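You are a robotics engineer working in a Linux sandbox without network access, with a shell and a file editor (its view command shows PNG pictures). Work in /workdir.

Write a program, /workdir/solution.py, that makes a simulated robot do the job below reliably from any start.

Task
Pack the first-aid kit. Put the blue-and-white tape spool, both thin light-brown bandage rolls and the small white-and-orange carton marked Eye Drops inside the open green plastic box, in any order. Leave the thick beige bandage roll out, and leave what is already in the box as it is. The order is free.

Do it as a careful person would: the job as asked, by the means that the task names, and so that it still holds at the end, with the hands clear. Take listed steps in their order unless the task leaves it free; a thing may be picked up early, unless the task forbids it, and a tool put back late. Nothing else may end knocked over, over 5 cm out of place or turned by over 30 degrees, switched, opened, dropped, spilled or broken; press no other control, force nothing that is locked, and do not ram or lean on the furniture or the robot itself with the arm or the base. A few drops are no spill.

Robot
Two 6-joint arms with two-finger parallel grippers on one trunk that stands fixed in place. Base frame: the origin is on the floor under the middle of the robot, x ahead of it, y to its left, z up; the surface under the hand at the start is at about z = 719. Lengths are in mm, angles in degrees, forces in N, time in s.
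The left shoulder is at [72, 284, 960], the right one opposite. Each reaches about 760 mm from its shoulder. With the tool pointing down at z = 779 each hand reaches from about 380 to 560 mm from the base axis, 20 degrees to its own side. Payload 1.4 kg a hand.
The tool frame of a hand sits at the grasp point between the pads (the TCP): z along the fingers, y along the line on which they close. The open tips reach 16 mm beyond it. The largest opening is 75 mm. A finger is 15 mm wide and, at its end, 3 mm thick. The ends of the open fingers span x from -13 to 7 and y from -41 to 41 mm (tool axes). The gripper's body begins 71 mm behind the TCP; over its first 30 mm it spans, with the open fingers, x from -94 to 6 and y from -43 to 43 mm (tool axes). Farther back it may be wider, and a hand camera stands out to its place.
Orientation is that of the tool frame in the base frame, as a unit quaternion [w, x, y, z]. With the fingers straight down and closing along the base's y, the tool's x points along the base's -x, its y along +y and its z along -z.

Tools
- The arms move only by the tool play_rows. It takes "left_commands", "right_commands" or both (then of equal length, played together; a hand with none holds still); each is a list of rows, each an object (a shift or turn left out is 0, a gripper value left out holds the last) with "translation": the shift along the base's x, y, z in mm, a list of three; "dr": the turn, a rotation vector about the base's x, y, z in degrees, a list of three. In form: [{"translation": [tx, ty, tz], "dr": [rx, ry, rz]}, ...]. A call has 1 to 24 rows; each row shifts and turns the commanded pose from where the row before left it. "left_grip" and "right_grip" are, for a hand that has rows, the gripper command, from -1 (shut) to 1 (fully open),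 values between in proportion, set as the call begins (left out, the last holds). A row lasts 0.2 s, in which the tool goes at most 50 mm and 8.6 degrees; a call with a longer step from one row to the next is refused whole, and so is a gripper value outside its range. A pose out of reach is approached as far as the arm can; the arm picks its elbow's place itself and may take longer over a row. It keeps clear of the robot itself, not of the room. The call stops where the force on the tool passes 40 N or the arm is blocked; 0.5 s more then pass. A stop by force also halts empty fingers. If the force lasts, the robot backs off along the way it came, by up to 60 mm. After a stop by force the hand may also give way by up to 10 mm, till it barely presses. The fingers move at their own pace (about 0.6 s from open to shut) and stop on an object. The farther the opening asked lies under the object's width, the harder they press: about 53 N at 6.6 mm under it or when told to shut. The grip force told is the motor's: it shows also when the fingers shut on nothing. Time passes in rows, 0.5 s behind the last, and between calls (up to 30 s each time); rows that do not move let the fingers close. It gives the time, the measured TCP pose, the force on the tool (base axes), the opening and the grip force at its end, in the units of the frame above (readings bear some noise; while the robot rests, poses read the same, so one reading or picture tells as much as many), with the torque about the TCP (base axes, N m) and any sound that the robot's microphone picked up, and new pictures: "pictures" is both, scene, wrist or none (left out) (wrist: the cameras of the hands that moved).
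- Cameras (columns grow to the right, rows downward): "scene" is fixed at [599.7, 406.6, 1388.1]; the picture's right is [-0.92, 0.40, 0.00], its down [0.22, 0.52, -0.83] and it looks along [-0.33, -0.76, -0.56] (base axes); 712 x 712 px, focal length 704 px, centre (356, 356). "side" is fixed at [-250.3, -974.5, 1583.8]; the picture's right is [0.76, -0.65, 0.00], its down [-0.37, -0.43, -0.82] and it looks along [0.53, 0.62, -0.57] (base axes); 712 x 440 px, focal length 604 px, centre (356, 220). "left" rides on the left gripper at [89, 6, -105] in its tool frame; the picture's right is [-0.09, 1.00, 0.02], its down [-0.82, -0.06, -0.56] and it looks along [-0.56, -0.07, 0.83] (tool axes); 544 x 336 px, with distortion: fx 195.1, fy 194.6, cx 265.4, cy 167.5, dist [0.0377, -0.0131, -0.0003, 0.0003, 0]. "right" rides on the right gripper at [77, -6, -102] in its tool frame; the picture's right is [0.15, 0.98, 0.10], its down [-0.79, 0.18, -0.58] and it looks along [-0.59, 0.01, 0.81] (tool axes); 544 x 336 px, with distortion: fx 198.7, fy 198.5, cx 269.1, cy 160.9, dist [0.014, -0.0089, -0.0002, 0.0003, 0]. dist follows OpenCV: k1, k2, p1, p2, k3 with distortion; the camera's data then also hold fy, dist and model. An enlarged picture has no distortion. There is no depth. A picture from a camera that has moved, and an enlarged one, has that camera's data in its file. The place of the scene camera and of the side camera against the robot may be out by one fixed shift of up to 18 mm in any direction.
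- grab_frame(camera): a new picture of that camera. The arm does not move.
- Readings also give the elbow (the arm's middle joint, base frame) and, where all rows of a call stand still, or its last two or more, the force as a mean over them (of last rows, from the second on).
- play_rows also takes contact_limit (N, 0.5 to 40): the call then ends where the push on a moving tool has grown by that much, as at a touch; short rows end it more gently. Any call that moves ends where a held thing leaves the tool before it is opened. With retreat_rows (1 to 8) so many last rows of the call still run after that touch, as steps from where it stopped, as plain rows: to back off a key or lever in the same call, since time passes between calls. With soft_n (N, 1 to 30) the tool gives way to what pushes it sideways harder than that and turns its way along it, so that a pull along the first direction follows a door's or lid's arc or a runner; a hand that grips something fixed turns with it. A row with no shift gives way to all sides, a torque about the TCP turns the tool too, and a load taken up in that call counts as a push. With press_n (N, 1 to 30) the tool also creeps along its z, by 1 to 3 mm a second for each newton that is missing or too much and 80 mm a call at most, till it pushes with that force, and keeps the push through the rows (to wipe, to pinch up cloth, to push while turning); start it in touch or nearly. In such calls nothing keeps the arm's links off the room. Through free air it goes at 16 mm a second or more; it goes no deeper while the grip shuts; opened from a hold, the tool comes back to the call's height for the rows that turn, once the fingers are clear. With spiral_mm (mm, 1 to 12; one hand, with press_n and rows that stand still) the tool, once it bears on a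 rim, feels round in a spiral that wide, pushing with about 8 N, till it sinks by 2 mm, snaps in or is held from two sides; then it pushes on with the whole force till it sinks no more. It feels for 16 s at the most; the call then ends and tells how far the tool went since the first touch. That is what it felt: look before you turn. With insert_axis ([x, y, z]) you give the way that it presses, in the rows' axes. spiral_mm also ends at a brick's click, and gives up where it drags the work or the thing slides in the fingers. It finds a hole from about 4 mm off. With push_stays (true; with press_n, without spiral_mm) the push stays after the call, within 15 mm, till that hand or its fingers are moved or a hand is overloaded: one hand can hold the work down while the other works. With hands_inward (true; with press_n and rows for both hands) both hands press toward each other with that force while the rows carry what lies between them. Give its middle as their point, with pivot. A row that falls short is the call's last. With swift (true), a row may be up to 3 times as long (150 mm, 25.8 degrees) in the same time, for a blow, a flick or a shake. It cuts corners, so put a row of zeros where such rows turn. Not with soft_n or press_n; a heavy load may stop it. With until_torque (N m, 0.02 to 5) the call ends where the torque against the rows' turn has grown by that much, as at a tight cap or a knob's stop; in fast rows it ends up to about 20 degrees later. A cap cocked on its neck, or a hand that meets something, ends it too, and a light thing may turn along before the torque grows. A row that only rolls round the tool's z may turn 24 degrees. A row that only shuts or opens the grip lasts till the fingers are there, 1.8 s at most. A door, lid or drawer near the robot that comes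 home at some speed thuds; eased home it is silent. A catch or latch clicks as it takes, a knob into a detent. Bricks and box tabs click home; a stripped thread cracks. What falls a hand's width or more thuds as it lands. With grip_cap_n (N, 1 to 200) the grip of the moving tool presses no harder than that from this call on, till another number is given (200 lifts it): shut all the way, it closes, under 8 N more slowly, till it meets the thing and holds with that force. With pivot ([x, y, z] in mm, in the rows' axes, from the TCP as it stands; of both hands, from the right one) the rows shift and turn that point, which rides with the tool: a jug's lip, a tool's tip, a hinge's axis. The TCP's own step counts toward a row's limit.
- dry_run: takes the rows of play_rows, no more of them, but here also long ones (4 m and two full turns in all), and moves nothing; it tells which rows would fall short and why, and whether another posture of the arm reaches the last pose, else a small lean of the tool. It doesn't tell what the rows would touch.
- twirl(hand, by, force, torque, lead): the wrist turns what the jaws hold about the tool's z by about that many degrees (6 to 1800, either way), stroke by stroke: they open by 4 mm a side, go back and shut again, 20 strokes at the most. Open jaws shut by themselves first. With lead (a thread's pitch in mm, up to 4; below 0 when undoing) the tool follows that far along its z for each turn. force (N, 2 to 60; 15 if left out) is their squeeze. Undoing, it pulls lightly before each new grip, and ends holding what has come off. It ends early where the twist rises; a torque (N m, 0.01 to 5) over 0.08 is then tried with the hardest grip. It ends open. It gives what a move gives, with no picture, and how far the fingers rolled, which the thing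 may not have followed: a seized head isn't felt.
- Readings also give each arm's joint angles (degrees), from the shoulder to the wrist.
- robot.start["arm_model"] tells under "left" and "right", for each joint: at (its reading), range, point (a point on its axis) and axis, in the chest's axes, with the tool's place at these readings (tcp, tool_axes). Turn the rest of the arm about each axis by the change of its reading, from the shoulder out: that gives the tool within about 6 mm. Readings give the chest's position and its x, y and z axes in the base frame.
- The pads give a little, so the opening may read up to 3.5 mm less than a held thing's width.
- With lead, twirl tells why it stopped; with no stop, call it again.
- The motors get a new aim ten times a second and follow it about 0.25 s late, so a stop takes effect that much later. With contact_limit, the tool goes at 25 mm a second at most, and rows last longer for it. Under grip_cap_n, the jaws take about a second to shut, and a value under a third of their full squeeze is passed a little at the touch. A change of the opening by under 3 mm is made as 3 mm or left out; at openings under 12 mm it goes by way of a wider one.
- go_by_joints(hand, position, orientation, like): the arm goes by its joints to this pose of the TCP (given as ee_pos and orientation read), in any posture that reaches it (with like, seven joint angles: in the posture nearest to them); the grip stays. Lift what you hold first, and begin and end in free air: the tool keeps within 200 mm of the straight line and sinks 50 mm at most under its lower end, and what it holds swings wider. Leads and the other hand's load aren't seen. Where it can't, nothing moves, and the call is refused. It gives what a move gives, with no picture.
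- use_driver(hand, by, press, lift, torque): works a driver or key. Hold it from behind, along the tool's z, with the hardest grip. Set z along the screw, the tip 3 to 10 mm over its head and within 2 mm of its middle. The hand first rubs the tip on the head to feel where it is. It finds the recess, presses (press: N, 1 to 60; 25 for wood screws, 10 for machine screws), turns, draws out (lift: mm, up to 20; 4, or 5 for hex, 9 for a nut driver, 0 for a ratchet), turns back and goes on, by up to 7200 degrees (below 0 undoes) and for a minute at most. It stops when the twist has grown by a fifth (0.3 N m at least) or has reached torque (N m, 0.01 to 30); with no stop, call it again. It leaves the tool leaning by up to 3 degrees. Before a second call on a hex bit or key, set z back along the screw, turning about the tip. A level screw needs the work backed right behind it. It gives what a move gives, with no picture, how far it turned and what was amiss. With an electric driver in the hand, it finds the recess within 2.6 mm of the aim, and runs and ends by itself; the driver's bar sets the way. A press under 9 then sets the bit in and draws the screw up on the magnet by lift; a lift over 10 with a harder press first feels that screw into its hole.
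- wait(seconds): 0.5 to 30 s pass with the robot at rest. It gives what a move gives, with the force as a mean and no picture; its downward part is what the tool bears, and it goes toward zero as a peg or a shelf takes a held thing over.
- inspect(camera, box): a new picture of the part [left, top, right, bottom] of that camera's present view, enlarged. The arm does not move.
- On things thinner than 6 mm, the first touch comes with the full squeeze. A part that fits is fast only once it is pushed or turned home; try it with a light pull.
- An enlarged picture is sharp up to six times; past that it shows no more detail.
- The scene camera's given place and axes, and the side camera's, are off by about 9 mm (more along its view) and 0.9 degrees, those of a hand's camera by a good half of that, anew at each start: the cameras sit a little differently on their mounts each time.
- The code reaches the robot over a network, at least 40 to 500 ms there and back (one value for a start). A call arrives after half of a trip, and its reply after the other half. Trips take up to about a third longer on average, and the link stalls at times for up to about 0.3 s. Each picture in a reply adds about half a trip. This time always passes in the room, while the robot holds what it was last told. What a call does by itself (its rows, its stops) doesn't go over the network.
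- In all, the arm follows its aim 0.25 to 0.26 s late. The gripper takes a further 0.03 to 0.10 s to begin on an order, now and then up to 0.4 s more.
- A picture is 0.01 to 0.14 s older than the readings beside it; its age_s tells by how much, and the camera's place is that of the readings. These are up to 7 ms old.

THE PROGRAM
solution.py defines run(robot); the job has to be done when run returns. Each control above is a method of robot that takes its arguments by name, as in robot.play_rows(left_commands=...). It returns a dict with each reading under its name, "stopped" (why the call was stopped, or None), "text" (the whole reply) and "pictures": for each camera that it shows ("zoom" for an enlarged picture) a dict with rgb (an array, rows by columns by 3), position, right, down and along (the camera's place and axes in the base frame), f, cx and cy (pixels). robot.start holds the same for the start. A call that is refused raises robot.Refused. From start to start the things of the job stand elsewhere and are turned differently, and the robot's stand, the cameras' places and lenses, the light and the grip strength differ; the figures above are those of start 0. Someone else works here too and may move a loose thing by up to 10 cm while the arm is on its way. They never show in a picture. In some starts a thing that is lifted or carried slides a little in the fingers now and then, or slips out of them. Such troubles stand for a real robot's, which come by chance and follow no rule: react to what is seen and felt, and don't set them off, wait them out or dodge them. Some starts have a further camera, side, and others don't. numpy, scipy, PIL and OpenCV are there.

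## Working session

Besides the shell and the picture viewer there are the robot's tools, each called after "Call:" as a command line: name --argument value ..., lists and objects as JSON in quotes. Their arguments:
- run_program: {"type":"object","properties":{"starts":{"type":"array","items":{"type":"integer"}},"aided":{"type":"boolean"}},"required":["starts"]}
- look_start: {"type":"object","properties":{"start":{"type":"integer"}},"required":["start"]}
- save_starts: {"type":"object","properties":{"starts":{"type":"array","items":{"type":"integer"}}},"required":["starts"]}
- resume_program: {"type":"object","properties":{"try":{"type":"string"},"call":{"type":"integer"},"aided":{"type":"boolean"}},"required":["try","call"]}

Start 0 reads:
t: 0.0
left_ee_pos: [268.6, -40.8, 985.8]
left_orientation: [0.0, 0.002, 1.0, -0.007]
left_ft_force: [1.4, -0.4, 0.1]
left_ft_torque: [0.01, 0.01, 0.0]
left_opening: 74.9
left_gripper_force: 0.2
left_joint angles: [53.3, 35.9, 0.0, 56.0, 87.4, 89.5, 53.1]
left_elbow: [164.2, 160.1, 1173.9]
right_ee_pos: [282.9, -357.5, 982.9]
right_orientation: [0.001, -0.003, 1.0, 0.004]
right_ft_force: [-0.1, -0.1, 0.0]
right_ft_torque: [0.02, 0.0, -0.02]
right_opening: 74.9
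right_gripper_force: 0.1
right_joint angles: [-12.4, 0.2, 0.0, 103.8, 76.1, 89.6, -12.8]
right_elbow: [80.0, -304.1, 1224.2]
chest position: [-0.2, -0.0, 960.0]
chest axes: [[1.0, -0.0003, 0.0], [0.0003, 1.0, 0.0], [0.0, 0.0, 1.0]]
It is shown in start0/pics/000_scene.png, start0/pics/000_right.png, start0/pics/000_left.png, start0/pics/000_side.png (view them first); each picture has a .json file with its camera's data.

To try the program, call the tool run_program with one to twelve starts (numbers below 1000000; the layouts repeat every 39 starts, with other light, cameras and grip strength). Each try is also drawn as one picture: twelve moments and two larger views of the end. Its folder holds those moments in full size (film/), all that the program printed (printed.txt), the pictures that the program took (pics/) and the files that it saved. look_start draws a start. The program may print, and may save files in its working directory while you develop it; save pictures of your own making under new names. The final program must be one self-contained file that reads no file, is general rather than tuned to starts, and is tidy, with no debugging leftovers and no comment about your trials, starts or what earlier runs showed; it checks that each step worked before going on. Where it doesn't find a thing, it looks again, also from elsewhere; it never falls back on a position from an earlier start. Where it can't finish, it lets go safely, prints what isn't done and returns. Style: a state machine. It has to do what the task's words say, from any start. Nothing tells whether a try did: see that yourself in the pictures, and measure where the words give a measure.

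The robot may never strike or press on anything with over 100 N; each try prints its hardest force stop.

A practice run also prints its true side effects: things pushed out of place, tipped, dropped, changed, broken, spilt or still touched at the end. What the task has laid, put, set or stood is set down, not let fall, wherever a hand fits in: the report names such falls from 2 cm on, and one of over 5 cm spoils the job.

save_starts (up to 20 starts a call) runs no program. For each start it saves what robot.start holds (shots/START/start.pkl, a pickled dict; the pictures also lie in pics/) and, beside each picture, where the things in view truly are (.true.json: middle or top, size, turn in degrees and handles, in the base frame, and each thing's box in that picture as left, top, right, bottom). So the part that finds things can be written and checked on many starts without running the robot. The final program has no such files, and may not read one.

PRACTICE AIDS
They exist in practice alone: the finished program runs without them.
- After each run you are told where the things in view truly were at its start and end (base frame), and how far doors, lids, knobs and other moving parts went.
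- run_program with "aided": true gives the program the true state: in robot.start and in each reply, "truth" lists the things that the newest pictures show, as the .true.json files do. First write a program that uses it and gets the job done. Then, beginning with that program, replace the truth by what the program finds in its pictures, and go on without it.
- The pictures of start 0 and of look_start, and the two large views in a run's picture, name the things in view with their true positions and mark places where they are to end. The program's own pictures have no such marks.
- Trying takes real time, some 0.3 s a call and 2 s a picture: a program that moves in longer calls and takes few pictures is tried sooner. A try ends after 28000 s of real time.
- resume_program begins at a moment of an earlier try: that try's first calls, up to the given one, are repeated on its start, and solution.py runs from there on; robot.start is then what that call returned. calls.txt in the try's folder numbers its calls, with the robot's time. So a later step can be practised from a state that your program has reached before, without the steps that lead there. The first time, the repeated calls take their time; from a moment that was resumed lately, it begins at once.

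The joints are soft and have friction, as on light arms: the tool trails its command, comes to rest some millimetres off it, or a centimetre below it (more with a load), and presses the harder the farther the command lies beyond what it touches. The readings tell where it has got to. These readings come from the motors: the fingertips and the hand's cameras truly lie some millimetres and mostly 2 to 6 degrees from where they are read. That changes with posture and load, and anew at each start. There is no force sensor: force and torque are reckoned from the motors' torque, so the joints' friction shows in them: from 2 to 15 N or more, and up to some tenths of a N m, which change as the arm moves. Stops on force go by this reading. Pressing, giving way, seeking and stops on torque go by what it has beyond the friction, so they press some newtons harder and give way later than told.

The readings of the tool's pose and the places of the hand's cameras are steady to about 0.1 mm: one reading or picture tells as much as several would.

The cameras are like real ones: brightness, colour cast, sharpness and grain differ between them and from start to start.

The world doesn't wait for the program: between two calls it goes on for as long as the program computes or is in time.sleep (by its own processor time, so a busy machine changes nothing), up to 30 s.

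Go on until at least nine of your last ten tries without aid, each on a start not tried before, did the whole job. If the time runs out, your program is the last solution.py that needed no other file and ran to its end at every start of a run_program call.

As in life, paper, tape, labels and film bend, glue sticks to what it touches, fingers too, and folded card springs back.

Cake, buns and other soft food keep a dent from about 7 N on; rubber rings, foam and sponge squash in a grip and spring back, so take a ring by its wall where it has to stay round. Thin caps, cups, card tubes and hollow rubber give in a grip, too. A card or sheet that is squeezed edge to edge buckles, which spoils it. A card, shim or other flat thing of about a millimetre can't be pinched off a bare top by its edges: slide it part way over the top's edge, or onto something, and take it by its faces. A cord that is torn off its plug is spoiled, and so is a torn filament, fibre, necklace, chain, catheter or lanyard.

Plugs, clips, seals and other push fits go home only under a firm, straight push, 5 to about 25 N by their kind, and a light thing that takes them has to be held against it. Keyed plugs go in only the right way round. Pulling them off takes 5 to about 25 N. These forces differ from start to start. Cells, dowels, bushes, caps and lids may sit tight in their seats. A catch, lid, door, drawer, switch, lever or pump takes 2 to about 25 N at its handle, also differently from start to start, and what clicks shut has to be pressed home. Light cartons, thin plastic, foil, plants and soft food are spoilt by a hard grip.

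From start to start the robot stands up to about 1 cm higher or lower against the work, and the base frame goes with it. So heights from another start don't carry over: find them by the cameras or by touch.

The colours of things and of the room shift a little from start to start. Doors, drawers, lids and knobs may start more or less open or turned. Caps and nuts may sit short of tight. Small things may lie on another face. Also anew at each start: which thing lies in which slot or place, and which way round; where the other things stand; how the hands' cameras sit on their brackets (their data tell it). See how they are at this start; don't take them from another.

```bash
cd /workdir; ls -laR . | head -60; cat start0/pics/*.json | head -150; nproc; python3 -c "import sys,cv2,scipy,numpy;print(sys.version,cv2.__version__,scipy.__version__,numpy.__version__)"; pip list 2>/dev/null
```

```text
.:
total 16
drwxr-xr-x  4 agent agent 4096 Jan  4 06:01 .
drwxr-xr-x 22 root  root  4096 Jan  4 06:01 ..
drwxr-xr-x  2 agent agent 4096 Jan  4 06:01 pics
drwxr-xr-x  3 agent agent 4096 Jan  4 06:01 start0

./pics:
total 8
drwxr-xr-x 2 agent agent 4096 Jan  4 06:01 .
drwxr-xr-x 4 agent agent 4096 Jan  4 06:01 ..

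./start0:
total 12
drwxr-xr-x 3 agent agent 4096 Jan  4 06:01 .
drwxr-xr-x 4 agent agent 4096 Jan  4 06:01 ..
drwxr-xr-x 2 agent agent 4096 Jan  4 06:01 pics

./start0/pics:
total 1720
drwxr-xr-x 2 agent agent   4096 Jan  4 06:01 .
drwxr-xr-x 3 agent agent   4096 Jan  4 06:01 ..
-rw-r--r-- 1 agent agent    276 Jan  1  1970 000_left.json
-rw-r--r-- 1 agent agent 242672 Jan  1  1970 000_left.png
-rw-r--r-- 1 agent agent    276 Jan  1  1970 000_right.json
-rw-r--r-- 1 agent agent 232311 Jan  1  1970 000_right.png
-rw-r--r-- 1 agent agent    196 Jan  1  1970 000_scene.json
-rw-r--r-- 1 agent agent 785807 Jan  1  1970 000_scene.png
-rw-r--r-- 1 agent agent    198 Jan  1  1970 000_side.json
-rw-r--r-- 1 agent agent 468018 Jan  1  1970 000_side.png
{"position": [179.4, -32.3, 1090.1], "right": [0.0945, 0.9948, -0.0363], "down": [0.824, -0.0577, 0.5636], "along": [0.5586, -0.0833, -0.8253], "f": 195.1, "cx": 265.4, "cy": 167.5, "fy": 194.6, "dist": [0.0377, -0.0131, -0.0003, 0.0003, 0], "model": "radial", "age_s": 0.036}{"position": [205.8, -364.5, 1084.2], "right": [-0.1547, 0.9836, -0.0922], "down": [0.7919, 0.1792, 0.5837], "along": [0.5908, 0.0173, -0.8066], "f": 198.7, "cx": 269.1, "cy": 160.9, "fy": 198.5, "dist": [0.014, -0.0089, -0.0002, 0.0003, 0], "model": "radial", "age_s": 0.019}{"position": [599.7, 406.6, 1388.1], "right": [-0.9182, 0.3962, 0.0], "down": [0.2238, 0.5187, -0.8251], "along": [-0.3269, -0.7576, -0.5649], "f": 703.9, "cx": 356.0, "cy": 356.0, "age_s": 0.045}{"position": [-250.3, -974.5, 1583.8], "right": [0.7581, -0.6521, 0.0], "down": [-0.3733, -0.4341, -0.8199], "along": [0.5346, 0.6216, -0.5725], "f": 604.4, "cx": 356.0, "cy": 220.0, "age_s": 0.026}2
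3.13.15 (main, Aug  5 2026, 12:25:43) [GCC 15.3.0] 4.12.0 1.16.1 2.3.5
```

View /workdir/start0/pics/000_scene.png

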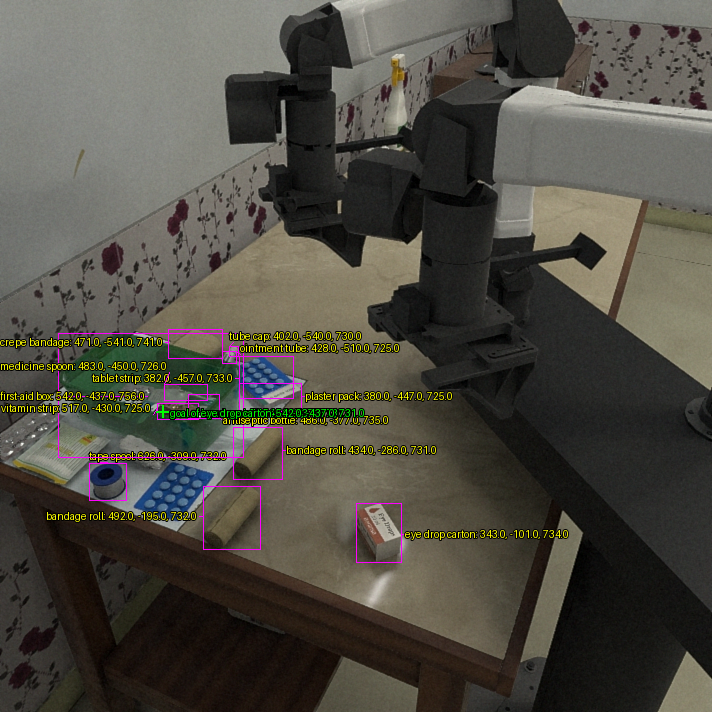

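View /workdir/start0/pics/000_right.png

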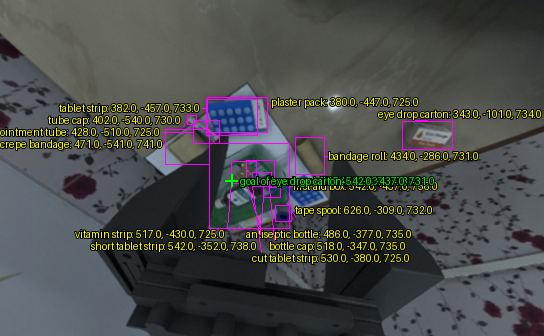

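View /workdir/start0/pics/000_left.png

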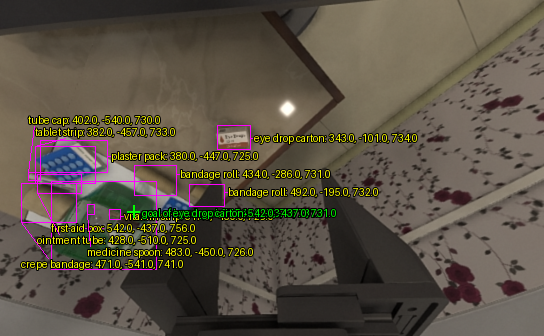

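View /workdir/start0/pics/000_side.png

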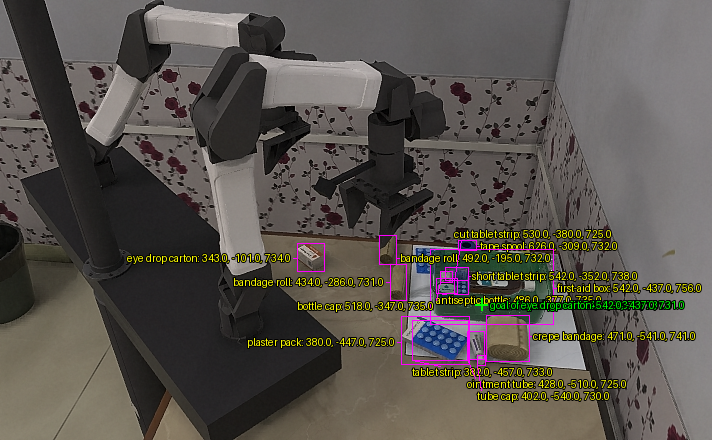

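Call:
save_starts --starts '[0,1,2,3,4,5,6,7,8,9,10,11,12,13,14,15,16,17,18,19]'

```text
shots/0: start.pkl, pics/000_scene.true.json, pics/000_right.true.json, pics/000_left.true.json, pics/000_side.true.json
shots/1: start.pkl, pics/000_scene.true.json, pics/000_right.true.json, pics/000_left.true.json, pics/000_side.true.json
shots/2: start.pkl, pics/000_scene.true.json, pics/000_right.true.json, pics/000_left.true.json, pics/000_side.true.json
shots/3: start.pkl, pics/000_scene.true.json, pics/000_right.true.json, pics/000_left.true.json, pics/000_side.true.json
shots/4: start.pkl, pics/000_scene.true.json, pics/000_right.true.json, pics/000_left.true.json, pics/000_side.true.json
shots/5: start.pkl, pics/000_scene.true.json, pics/000_right.true.json, pics/000_left.true.json, pics/000_side.true.json
shots/6: start.pkl, pics/000_scene.true.json, pics/000_right.true.json, pics/000_left.true.json, pics/000_side.true.json
shots/7: start.pkl, pics/000_scene.true.json, pics/000_right.true.json, pics/000_left.true.json, pics/000_side.true.json
shots/8: start.pkl, pics/000_scene.true.json, pics/000_right.true.json, pics/000_left.true.json, pics/000_side.true.json
shots/9: start.pkl, pics/000_scene.true.json, pics/000_right.true.json, pics/000_left.true.json, pics/000_side.true.json
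shots/10: start.pkl, pics/000_scene.true.json, pics/000_right.true.json, pics/000_left.true.json, pics/000_side.true.json
shots/11: start.pkl, pics/000_scene.true.json, pics/000_right.true.json, pics/000_left.true.json, pics/000_side.true.json
shots/12: start.pkl, pics/000_scene.true.json, pics/000_right.true.json, pics/000_left.true.json, pics/000_side.true.json
shots/13: start.pkl, pics/000_scene.true.json, pics/000_right.true.json, pics/000_left.true.json, pics/000_side.true.json
shots/14: start.pkl, pics/000_scene.true.json, pics/000_right.true.json, pics/000_left.true.json, pics/000_side.true.json
shots/15: start.pkl, pics/000_scene.true.json, pics/000_right.true.json, pics/000_left.true.json, pics/000_side.true.json
shots/16: start.pkl, pics/000_scene.true.json, pics/000_right.true.json, pics/000_left.true.json, pics/000_side.true.json
shots/17: start.pkl, pics/000_scene.true.json, pics/000_right.true.json, pics/000_left.true.json, pics/000_side.true.json
shots/18: start.pkl, pics/000_scene.true.json, pics/000_right.true.json, pics/000_left.true.json, pics/000_side.true.json
shots/19: start.pkl, pics/000_scene.true.json, pics/000_right.true.json, pics/000_left.true.json, pics/000_side.true.json
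```

```bash
cd /workdir; ls -R shots/0; cat shots/0/pics/000_scene.true.json; python3 - <<'E'
import pickle
s=pickle.load(open('shots/0/start.pkl','rb'))
for k,v in s.items():
    if k=='pictures':
        for c,p in v.items(): print(c,{a:(b if a!='rgb' else b.shape) for a,b in p.items()})
    else: print(k,repr(v))
E
```

```text
shots/0:
pics
start.pkl

shots/0/pics:
000_left.json
000_left.png
000_left.true.json
000_right.json
000_right.png
000_right.true.json
000_scene.json
000_scene.png
000_scene.true.json
000_side.json
000_side.png
000_side.true.json
{"time_s": 0.0, "things": [{"name": "tape spool", "centre": [626.0, -309.0, 732.0], "size": [39.0, 39.0, 26.0], "yaw": -93.0, "tilt": 0, "foot_top_z": [719.0, 745.0], "box": [89, 463, 126, 500]}, {"name": "first-aid box", "centre": [542.0, -437.0, 756.0], "size": [145.0, 237.0, 74.0], "yaw": -137.0, "tilt": 0, "foot_top_z": [719.0, 793.0], "box": [58, 333, 243, 457]}, {"name": "bandage roll", "centre": [492.0, -195.0, 732.0], "corners": [[474.0, -226.0, 739.0], [533.0, -175.0, 736.0], [516.0, -156.0, 726.0], [457.0, -207.0, 729.0]], "top_z": 747.0, "box": [203, 486, 260, 549]}, {"name": "bandage roll", "centre": [434.0, -286.0, 731.0], "corners": [[412.0, -324.0, 727.0], [472.0, -271.0, 728.0], [455.0, -253.0, 738.0], [396.0, -305.0, 738.0]], "top_z": 747.0, "box": [233, 427, 282, 479]}, {"name": "eye drop carton", "centre": [343.0, -101.0, 734.0], "size": [56.0, 32.0, 30.0], "yaw": 91.0, "tilt": 0, "foot_top_z": [719.0, 749.0], "box": [356, 503, 401, 562]}, {"name": "tablet strip", "centre": [382.0, -457.0, 733.0], "size": [67.0, 89.0, 5.0], "yaw": -164.0, "tilt": 0, "foot_top_z": [730.0, 735.0], "box": [239, 356, 293, 398]}, {"name": "plaster pack", "centre": [380.0, -447.0, 725.0], "size": [66.0, 110.0, 11.0], "yaw":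 -165.0, "tilt": 0, "foot_top_z": [719.0, 730.0], "box": [239, 383, 301, 411]}, {"name": "antiseptic bottle", "centre": [486.0, -377.0, 735.0], "size": [42.0, 25.0, 100.0], "yaw": -47.0, "tilt": 90, "foot_top_z": [721.0, 748.0], "box": [188, 394, 219, 418]}, {"name": "ointment tube", "centre": [428.0, -510.0, 725.0], "size": [25.0, 17.0, 83.0], "yaw": -41.0, "tilt": 83, "foot_top_z": [711.0, 739.0], "box": [222, 351, 236, 363]}, {"name": "tube cap", "centre": [402.0, -540.0, 730.0], "size": [13.0, 13.0, 12.0], "yaw": -41.0, "tilt": 83, "foot_top_z": [723.0, 737.0], "box": [229, 346, 238, 356]}, {"name": "medicine spoon", "centre": [483.0, -450.0, 726.0], "size": [17.0, 111.0, 7.0], "yaw": -135.0, "tilt": 0, "foot_top_z": [722.0, 729.0], "box": [164, 384, 207, 400]}, {"name": "bottle cap", "centre": [518.0, -347.0, 735.0], "size": [23.0, 23.0, 21.0], "yaw": -47.0, "tilt": 90, "foot_top_z": [723.0, 746.0]}, {"name": "vitamin strip", "centre": [517.0, -430.0, 725.0], "size": [38.0, 78.0, 6.0], "yaw": -136.0, "tilt": 0, "foot_top_z": [722.0, 728.0], "box": [157, 403, 198, 419]}, {"name": "short tablet strip", "centre": [542.0, -352.0, 738.0], "size": [32.0, 48.0, 4.0], "yaw": 43.0, "tilt": 96, "foot_top_z": [722.0, 754.0]}, {"name": "crepe bandage", "centre": [471.0, -541.0, 741.0], "corners": [[523.0, -548.0, 743.0], [476.0, -493.0, 744.0], [421.0, -538.0, 743.0], [468.0, -594.0, 742.0]], "top_z": 764.0, "box": [168, 329, 222, 358]}, {"name": "cut tablet strip", "centre": [530.0, -380.0, 725.0], "size": [46.0, 26.0, 5.0], "yaw": -137.0, "tilt": 0, "foot_top_z": [722.0, 727.0]}]}stopped None
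text 't: 0.0\nleft_ee_pos: [268.6, -40.8, 985.8]\nleft_orientation: [0.0, 0.002, 1.0, -0.007]\nleft_ft_force: [1.4, -0.4, 0.1]\nleft_ft_torque: [0.01, 0.01, 0.0]\nleft_opening: 74.9\nleft_gripper_force: 0.2\nleft_joint angles: [53.3, 35.9, 0.0, 56.0, 87.4, 89.5, 53.1]\nleft_elbow: [164.2, 160.1, 1173.9]\nright_ee_pos: [282.9, -357.5, 982.9]\nright_orientation: [0.001, -0.003, 1.0, 0.004]\nright_ft_force: [-0.1, -0.1, 0.0]\nright_ft_torque: [0.02, 0.0, -0.02]\nright_opening: 74.9\nright_gripper_force: 0.1\nright_joint angles: [-12.4, 0.2, 0.0, 103.8, 76.1, 89.6, -12.8]\nright_elbow: [80.0, -304.1, 1224.2]\nchest position: [-0.2, -0.0, 960.0]\nchest axes: [[1.0, -0.0003, 0.0], [0.0003, 1.0, 0.0], [0.0, 0.0, 1.0]]'
t 0.0
left_ee_pos [268.6, -40.8, 985.8]
left_orientation [0.0, 0.002, 1.0, -0.007]
left_ft_force [1.4, -0.4, 0.1]
left_ft_torque [0.01, 0.01, 0.0]
left_opening 74.9
left_gripper_force 0.2
left_joint angles [53.3, 35.9, 0.0, 56.0, 87.4, 89.5, 53.1]
left_elbow [164.2, 160.1, 1173.9]
right_ee_pos [282.9, -357.5, 982.9]
right_orientation [0.001, -0.003, 1.0, 0.004]
right_ft_force [-0.1, -0.1, 0.0]
right_ft_torque [0.02, 0.0, -0.02]
right_opening 74.9
right_gripper_force 0.1
right_joint angles [-12.4, 0.2, 0.0, 103.8, 76.1, 89.6, -12.8]
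right_elbow [80.0, -304.1, 1224.2]
chest position [-0.2, -0.0, 960.0]
chest axes [[1.0, -0.0003, 0.0], [0.0003, 1.0, 0.0], [0.0, 0.0, 1.0]]
scene {'position': array([ 599.7,  406.6, 1388.1]), 'right': array([-0.9182,  0.3962,  0.    ]), 'down': array([ 0.2238,  0.5187, -0.8251]), 'along': array([-0.3269, -0.7576, -0.5649]), 'f': 703.9, 'cx': 356.0, 'cy': 356.0, 'age_s': 0.045, 'rgb': (712, 712, 3)}
right {'position': array([ 205.8, -364.5, 1084.2]), 'right': array([-0.1547,  0.9836, -0.0922]), 'down': array([0.7919, 0.1792, 0.5837]), 'along': array([ 0.5908,  0.0173, -0.8066]), 'f': 198.7, 'cx': 269.1, 'cy': 160.9, 'fy': 198.5, 'dist': array([ 0.014 , -0.0089, -0.0002,  0.0003,  0.    ]), 'model': 'radial', 'age_s': 0.019, 'rgb': (336, 544, 3)}
left {'position': array([ 179.4,  -32.3, 1090.1]), 'right': array([ 0.0945,  0.9948, -0.0363]), 'down': array([ 0.824 , -0.0577,  0.5636]), 'along': array([ 0.5586, -0.0833, -0.8253]), 'f': 195.1, 'cx': 265.4, 'cy': 167.5, 'fy': 194.6, 'dist': array([ 0.0377, -0.0131, -0.0003,  0.0003,  0.    ]), 'model': 'radial', 'age_s': 0.036, 'rgb': (336, 544, 3)}
side {'position': array([-250.3, -974.5, 1583.8]), 'right': array([ 0.7581, -0.6521,  0.    ]), 'down': array([-0.3733, -0.4341, -0.8199]), 'along': array([ 0.5346,  0.6216, -0.5725]), 'f': 604.4, 'cx': 356.0, 'cy': 220.0, 'age_s': 0.026, 'rgb': (440, 712, 3)}
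arm_model {'left': {'at': [53.29, 35.88, 0.0, 55.99, 87.44, 89.54, 53.1], 'range': [[-148.0, 173.0], [-88.0, 118.0], [0.0, 0.0], [2.0, 175.0], [-88.0, 88.0], [2.0, 178.0], [-118.0, 118.0]], 'point': [[60.0, 300.0, -40.9], [71.9, 284.0, 0.0], [71.9, 284.0, 0.0], [164.4, 159.9, 213.9], [312.0, -38.0, 265.9], [336.1, -70.3, 192.4], [312.5, -39.2, 156.6]], 'axis': [[0.0, 0.0, -1.0], [0.8017, 0.5977, 0.0], [0.0, 0.0, 0.0], [0.8017, 0.5977, 0.0], [0.8017, 0.5977, 0.0], [0.5977, -0.8016, 0.0121], [-0.0008, 0.0145, 0.9999]], 'slides': [False, False, False, False, False, False, False], 'tcp': [268.6, -40.9, 25.6], 'tool_axes': [[-1.0, 0.0034, -0.0008], [0.0034, 0.9999, -0.0145], [0.0008, -0.0145, -0.9999]]}, 'right': {'at': [-12.38, 0.17, 0.0, 103.78, 76.07, 89.55, -12.83], 'range': [[-148.0, 173.0], [-88.0, 118.0], [0.0, 0.0], [2.0, 175.0], [-88.0, 88.0], [2.0, 178.0], [-118.0, 118.0]], 'point': [[60.0, -300.0, -40.9], [79.5, -304.3, 0.0], [79.5, -304.3, 0.0], [80.3, -304.4, 264.0], [326.7, -358.5, 263.2], [365.2, -367.0, 189.2], [326.7, -358.3, 153.9]], 'axis': [[0.0, 0.0, 1.0], [0.2145, 0.9767, 0.0], [0.0, 0.0, 0.0], [0.2145, 0.9767, 0.0], [0.2145, 0.9767, 0.0], [-0.9767, 0.2145, 0.0003], [0.0014, 0.0077, -1.0]], 'slides': [False, False, False, False, False, False, False], 'tcp': [282.9, -357.6, 22.8], 'tool_axes': [[-1.0, -0.0078, -0.0015], [-0.0078, 0.9999, 0.0076], [0.0014, 0.0077, -1.0]]}}
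```

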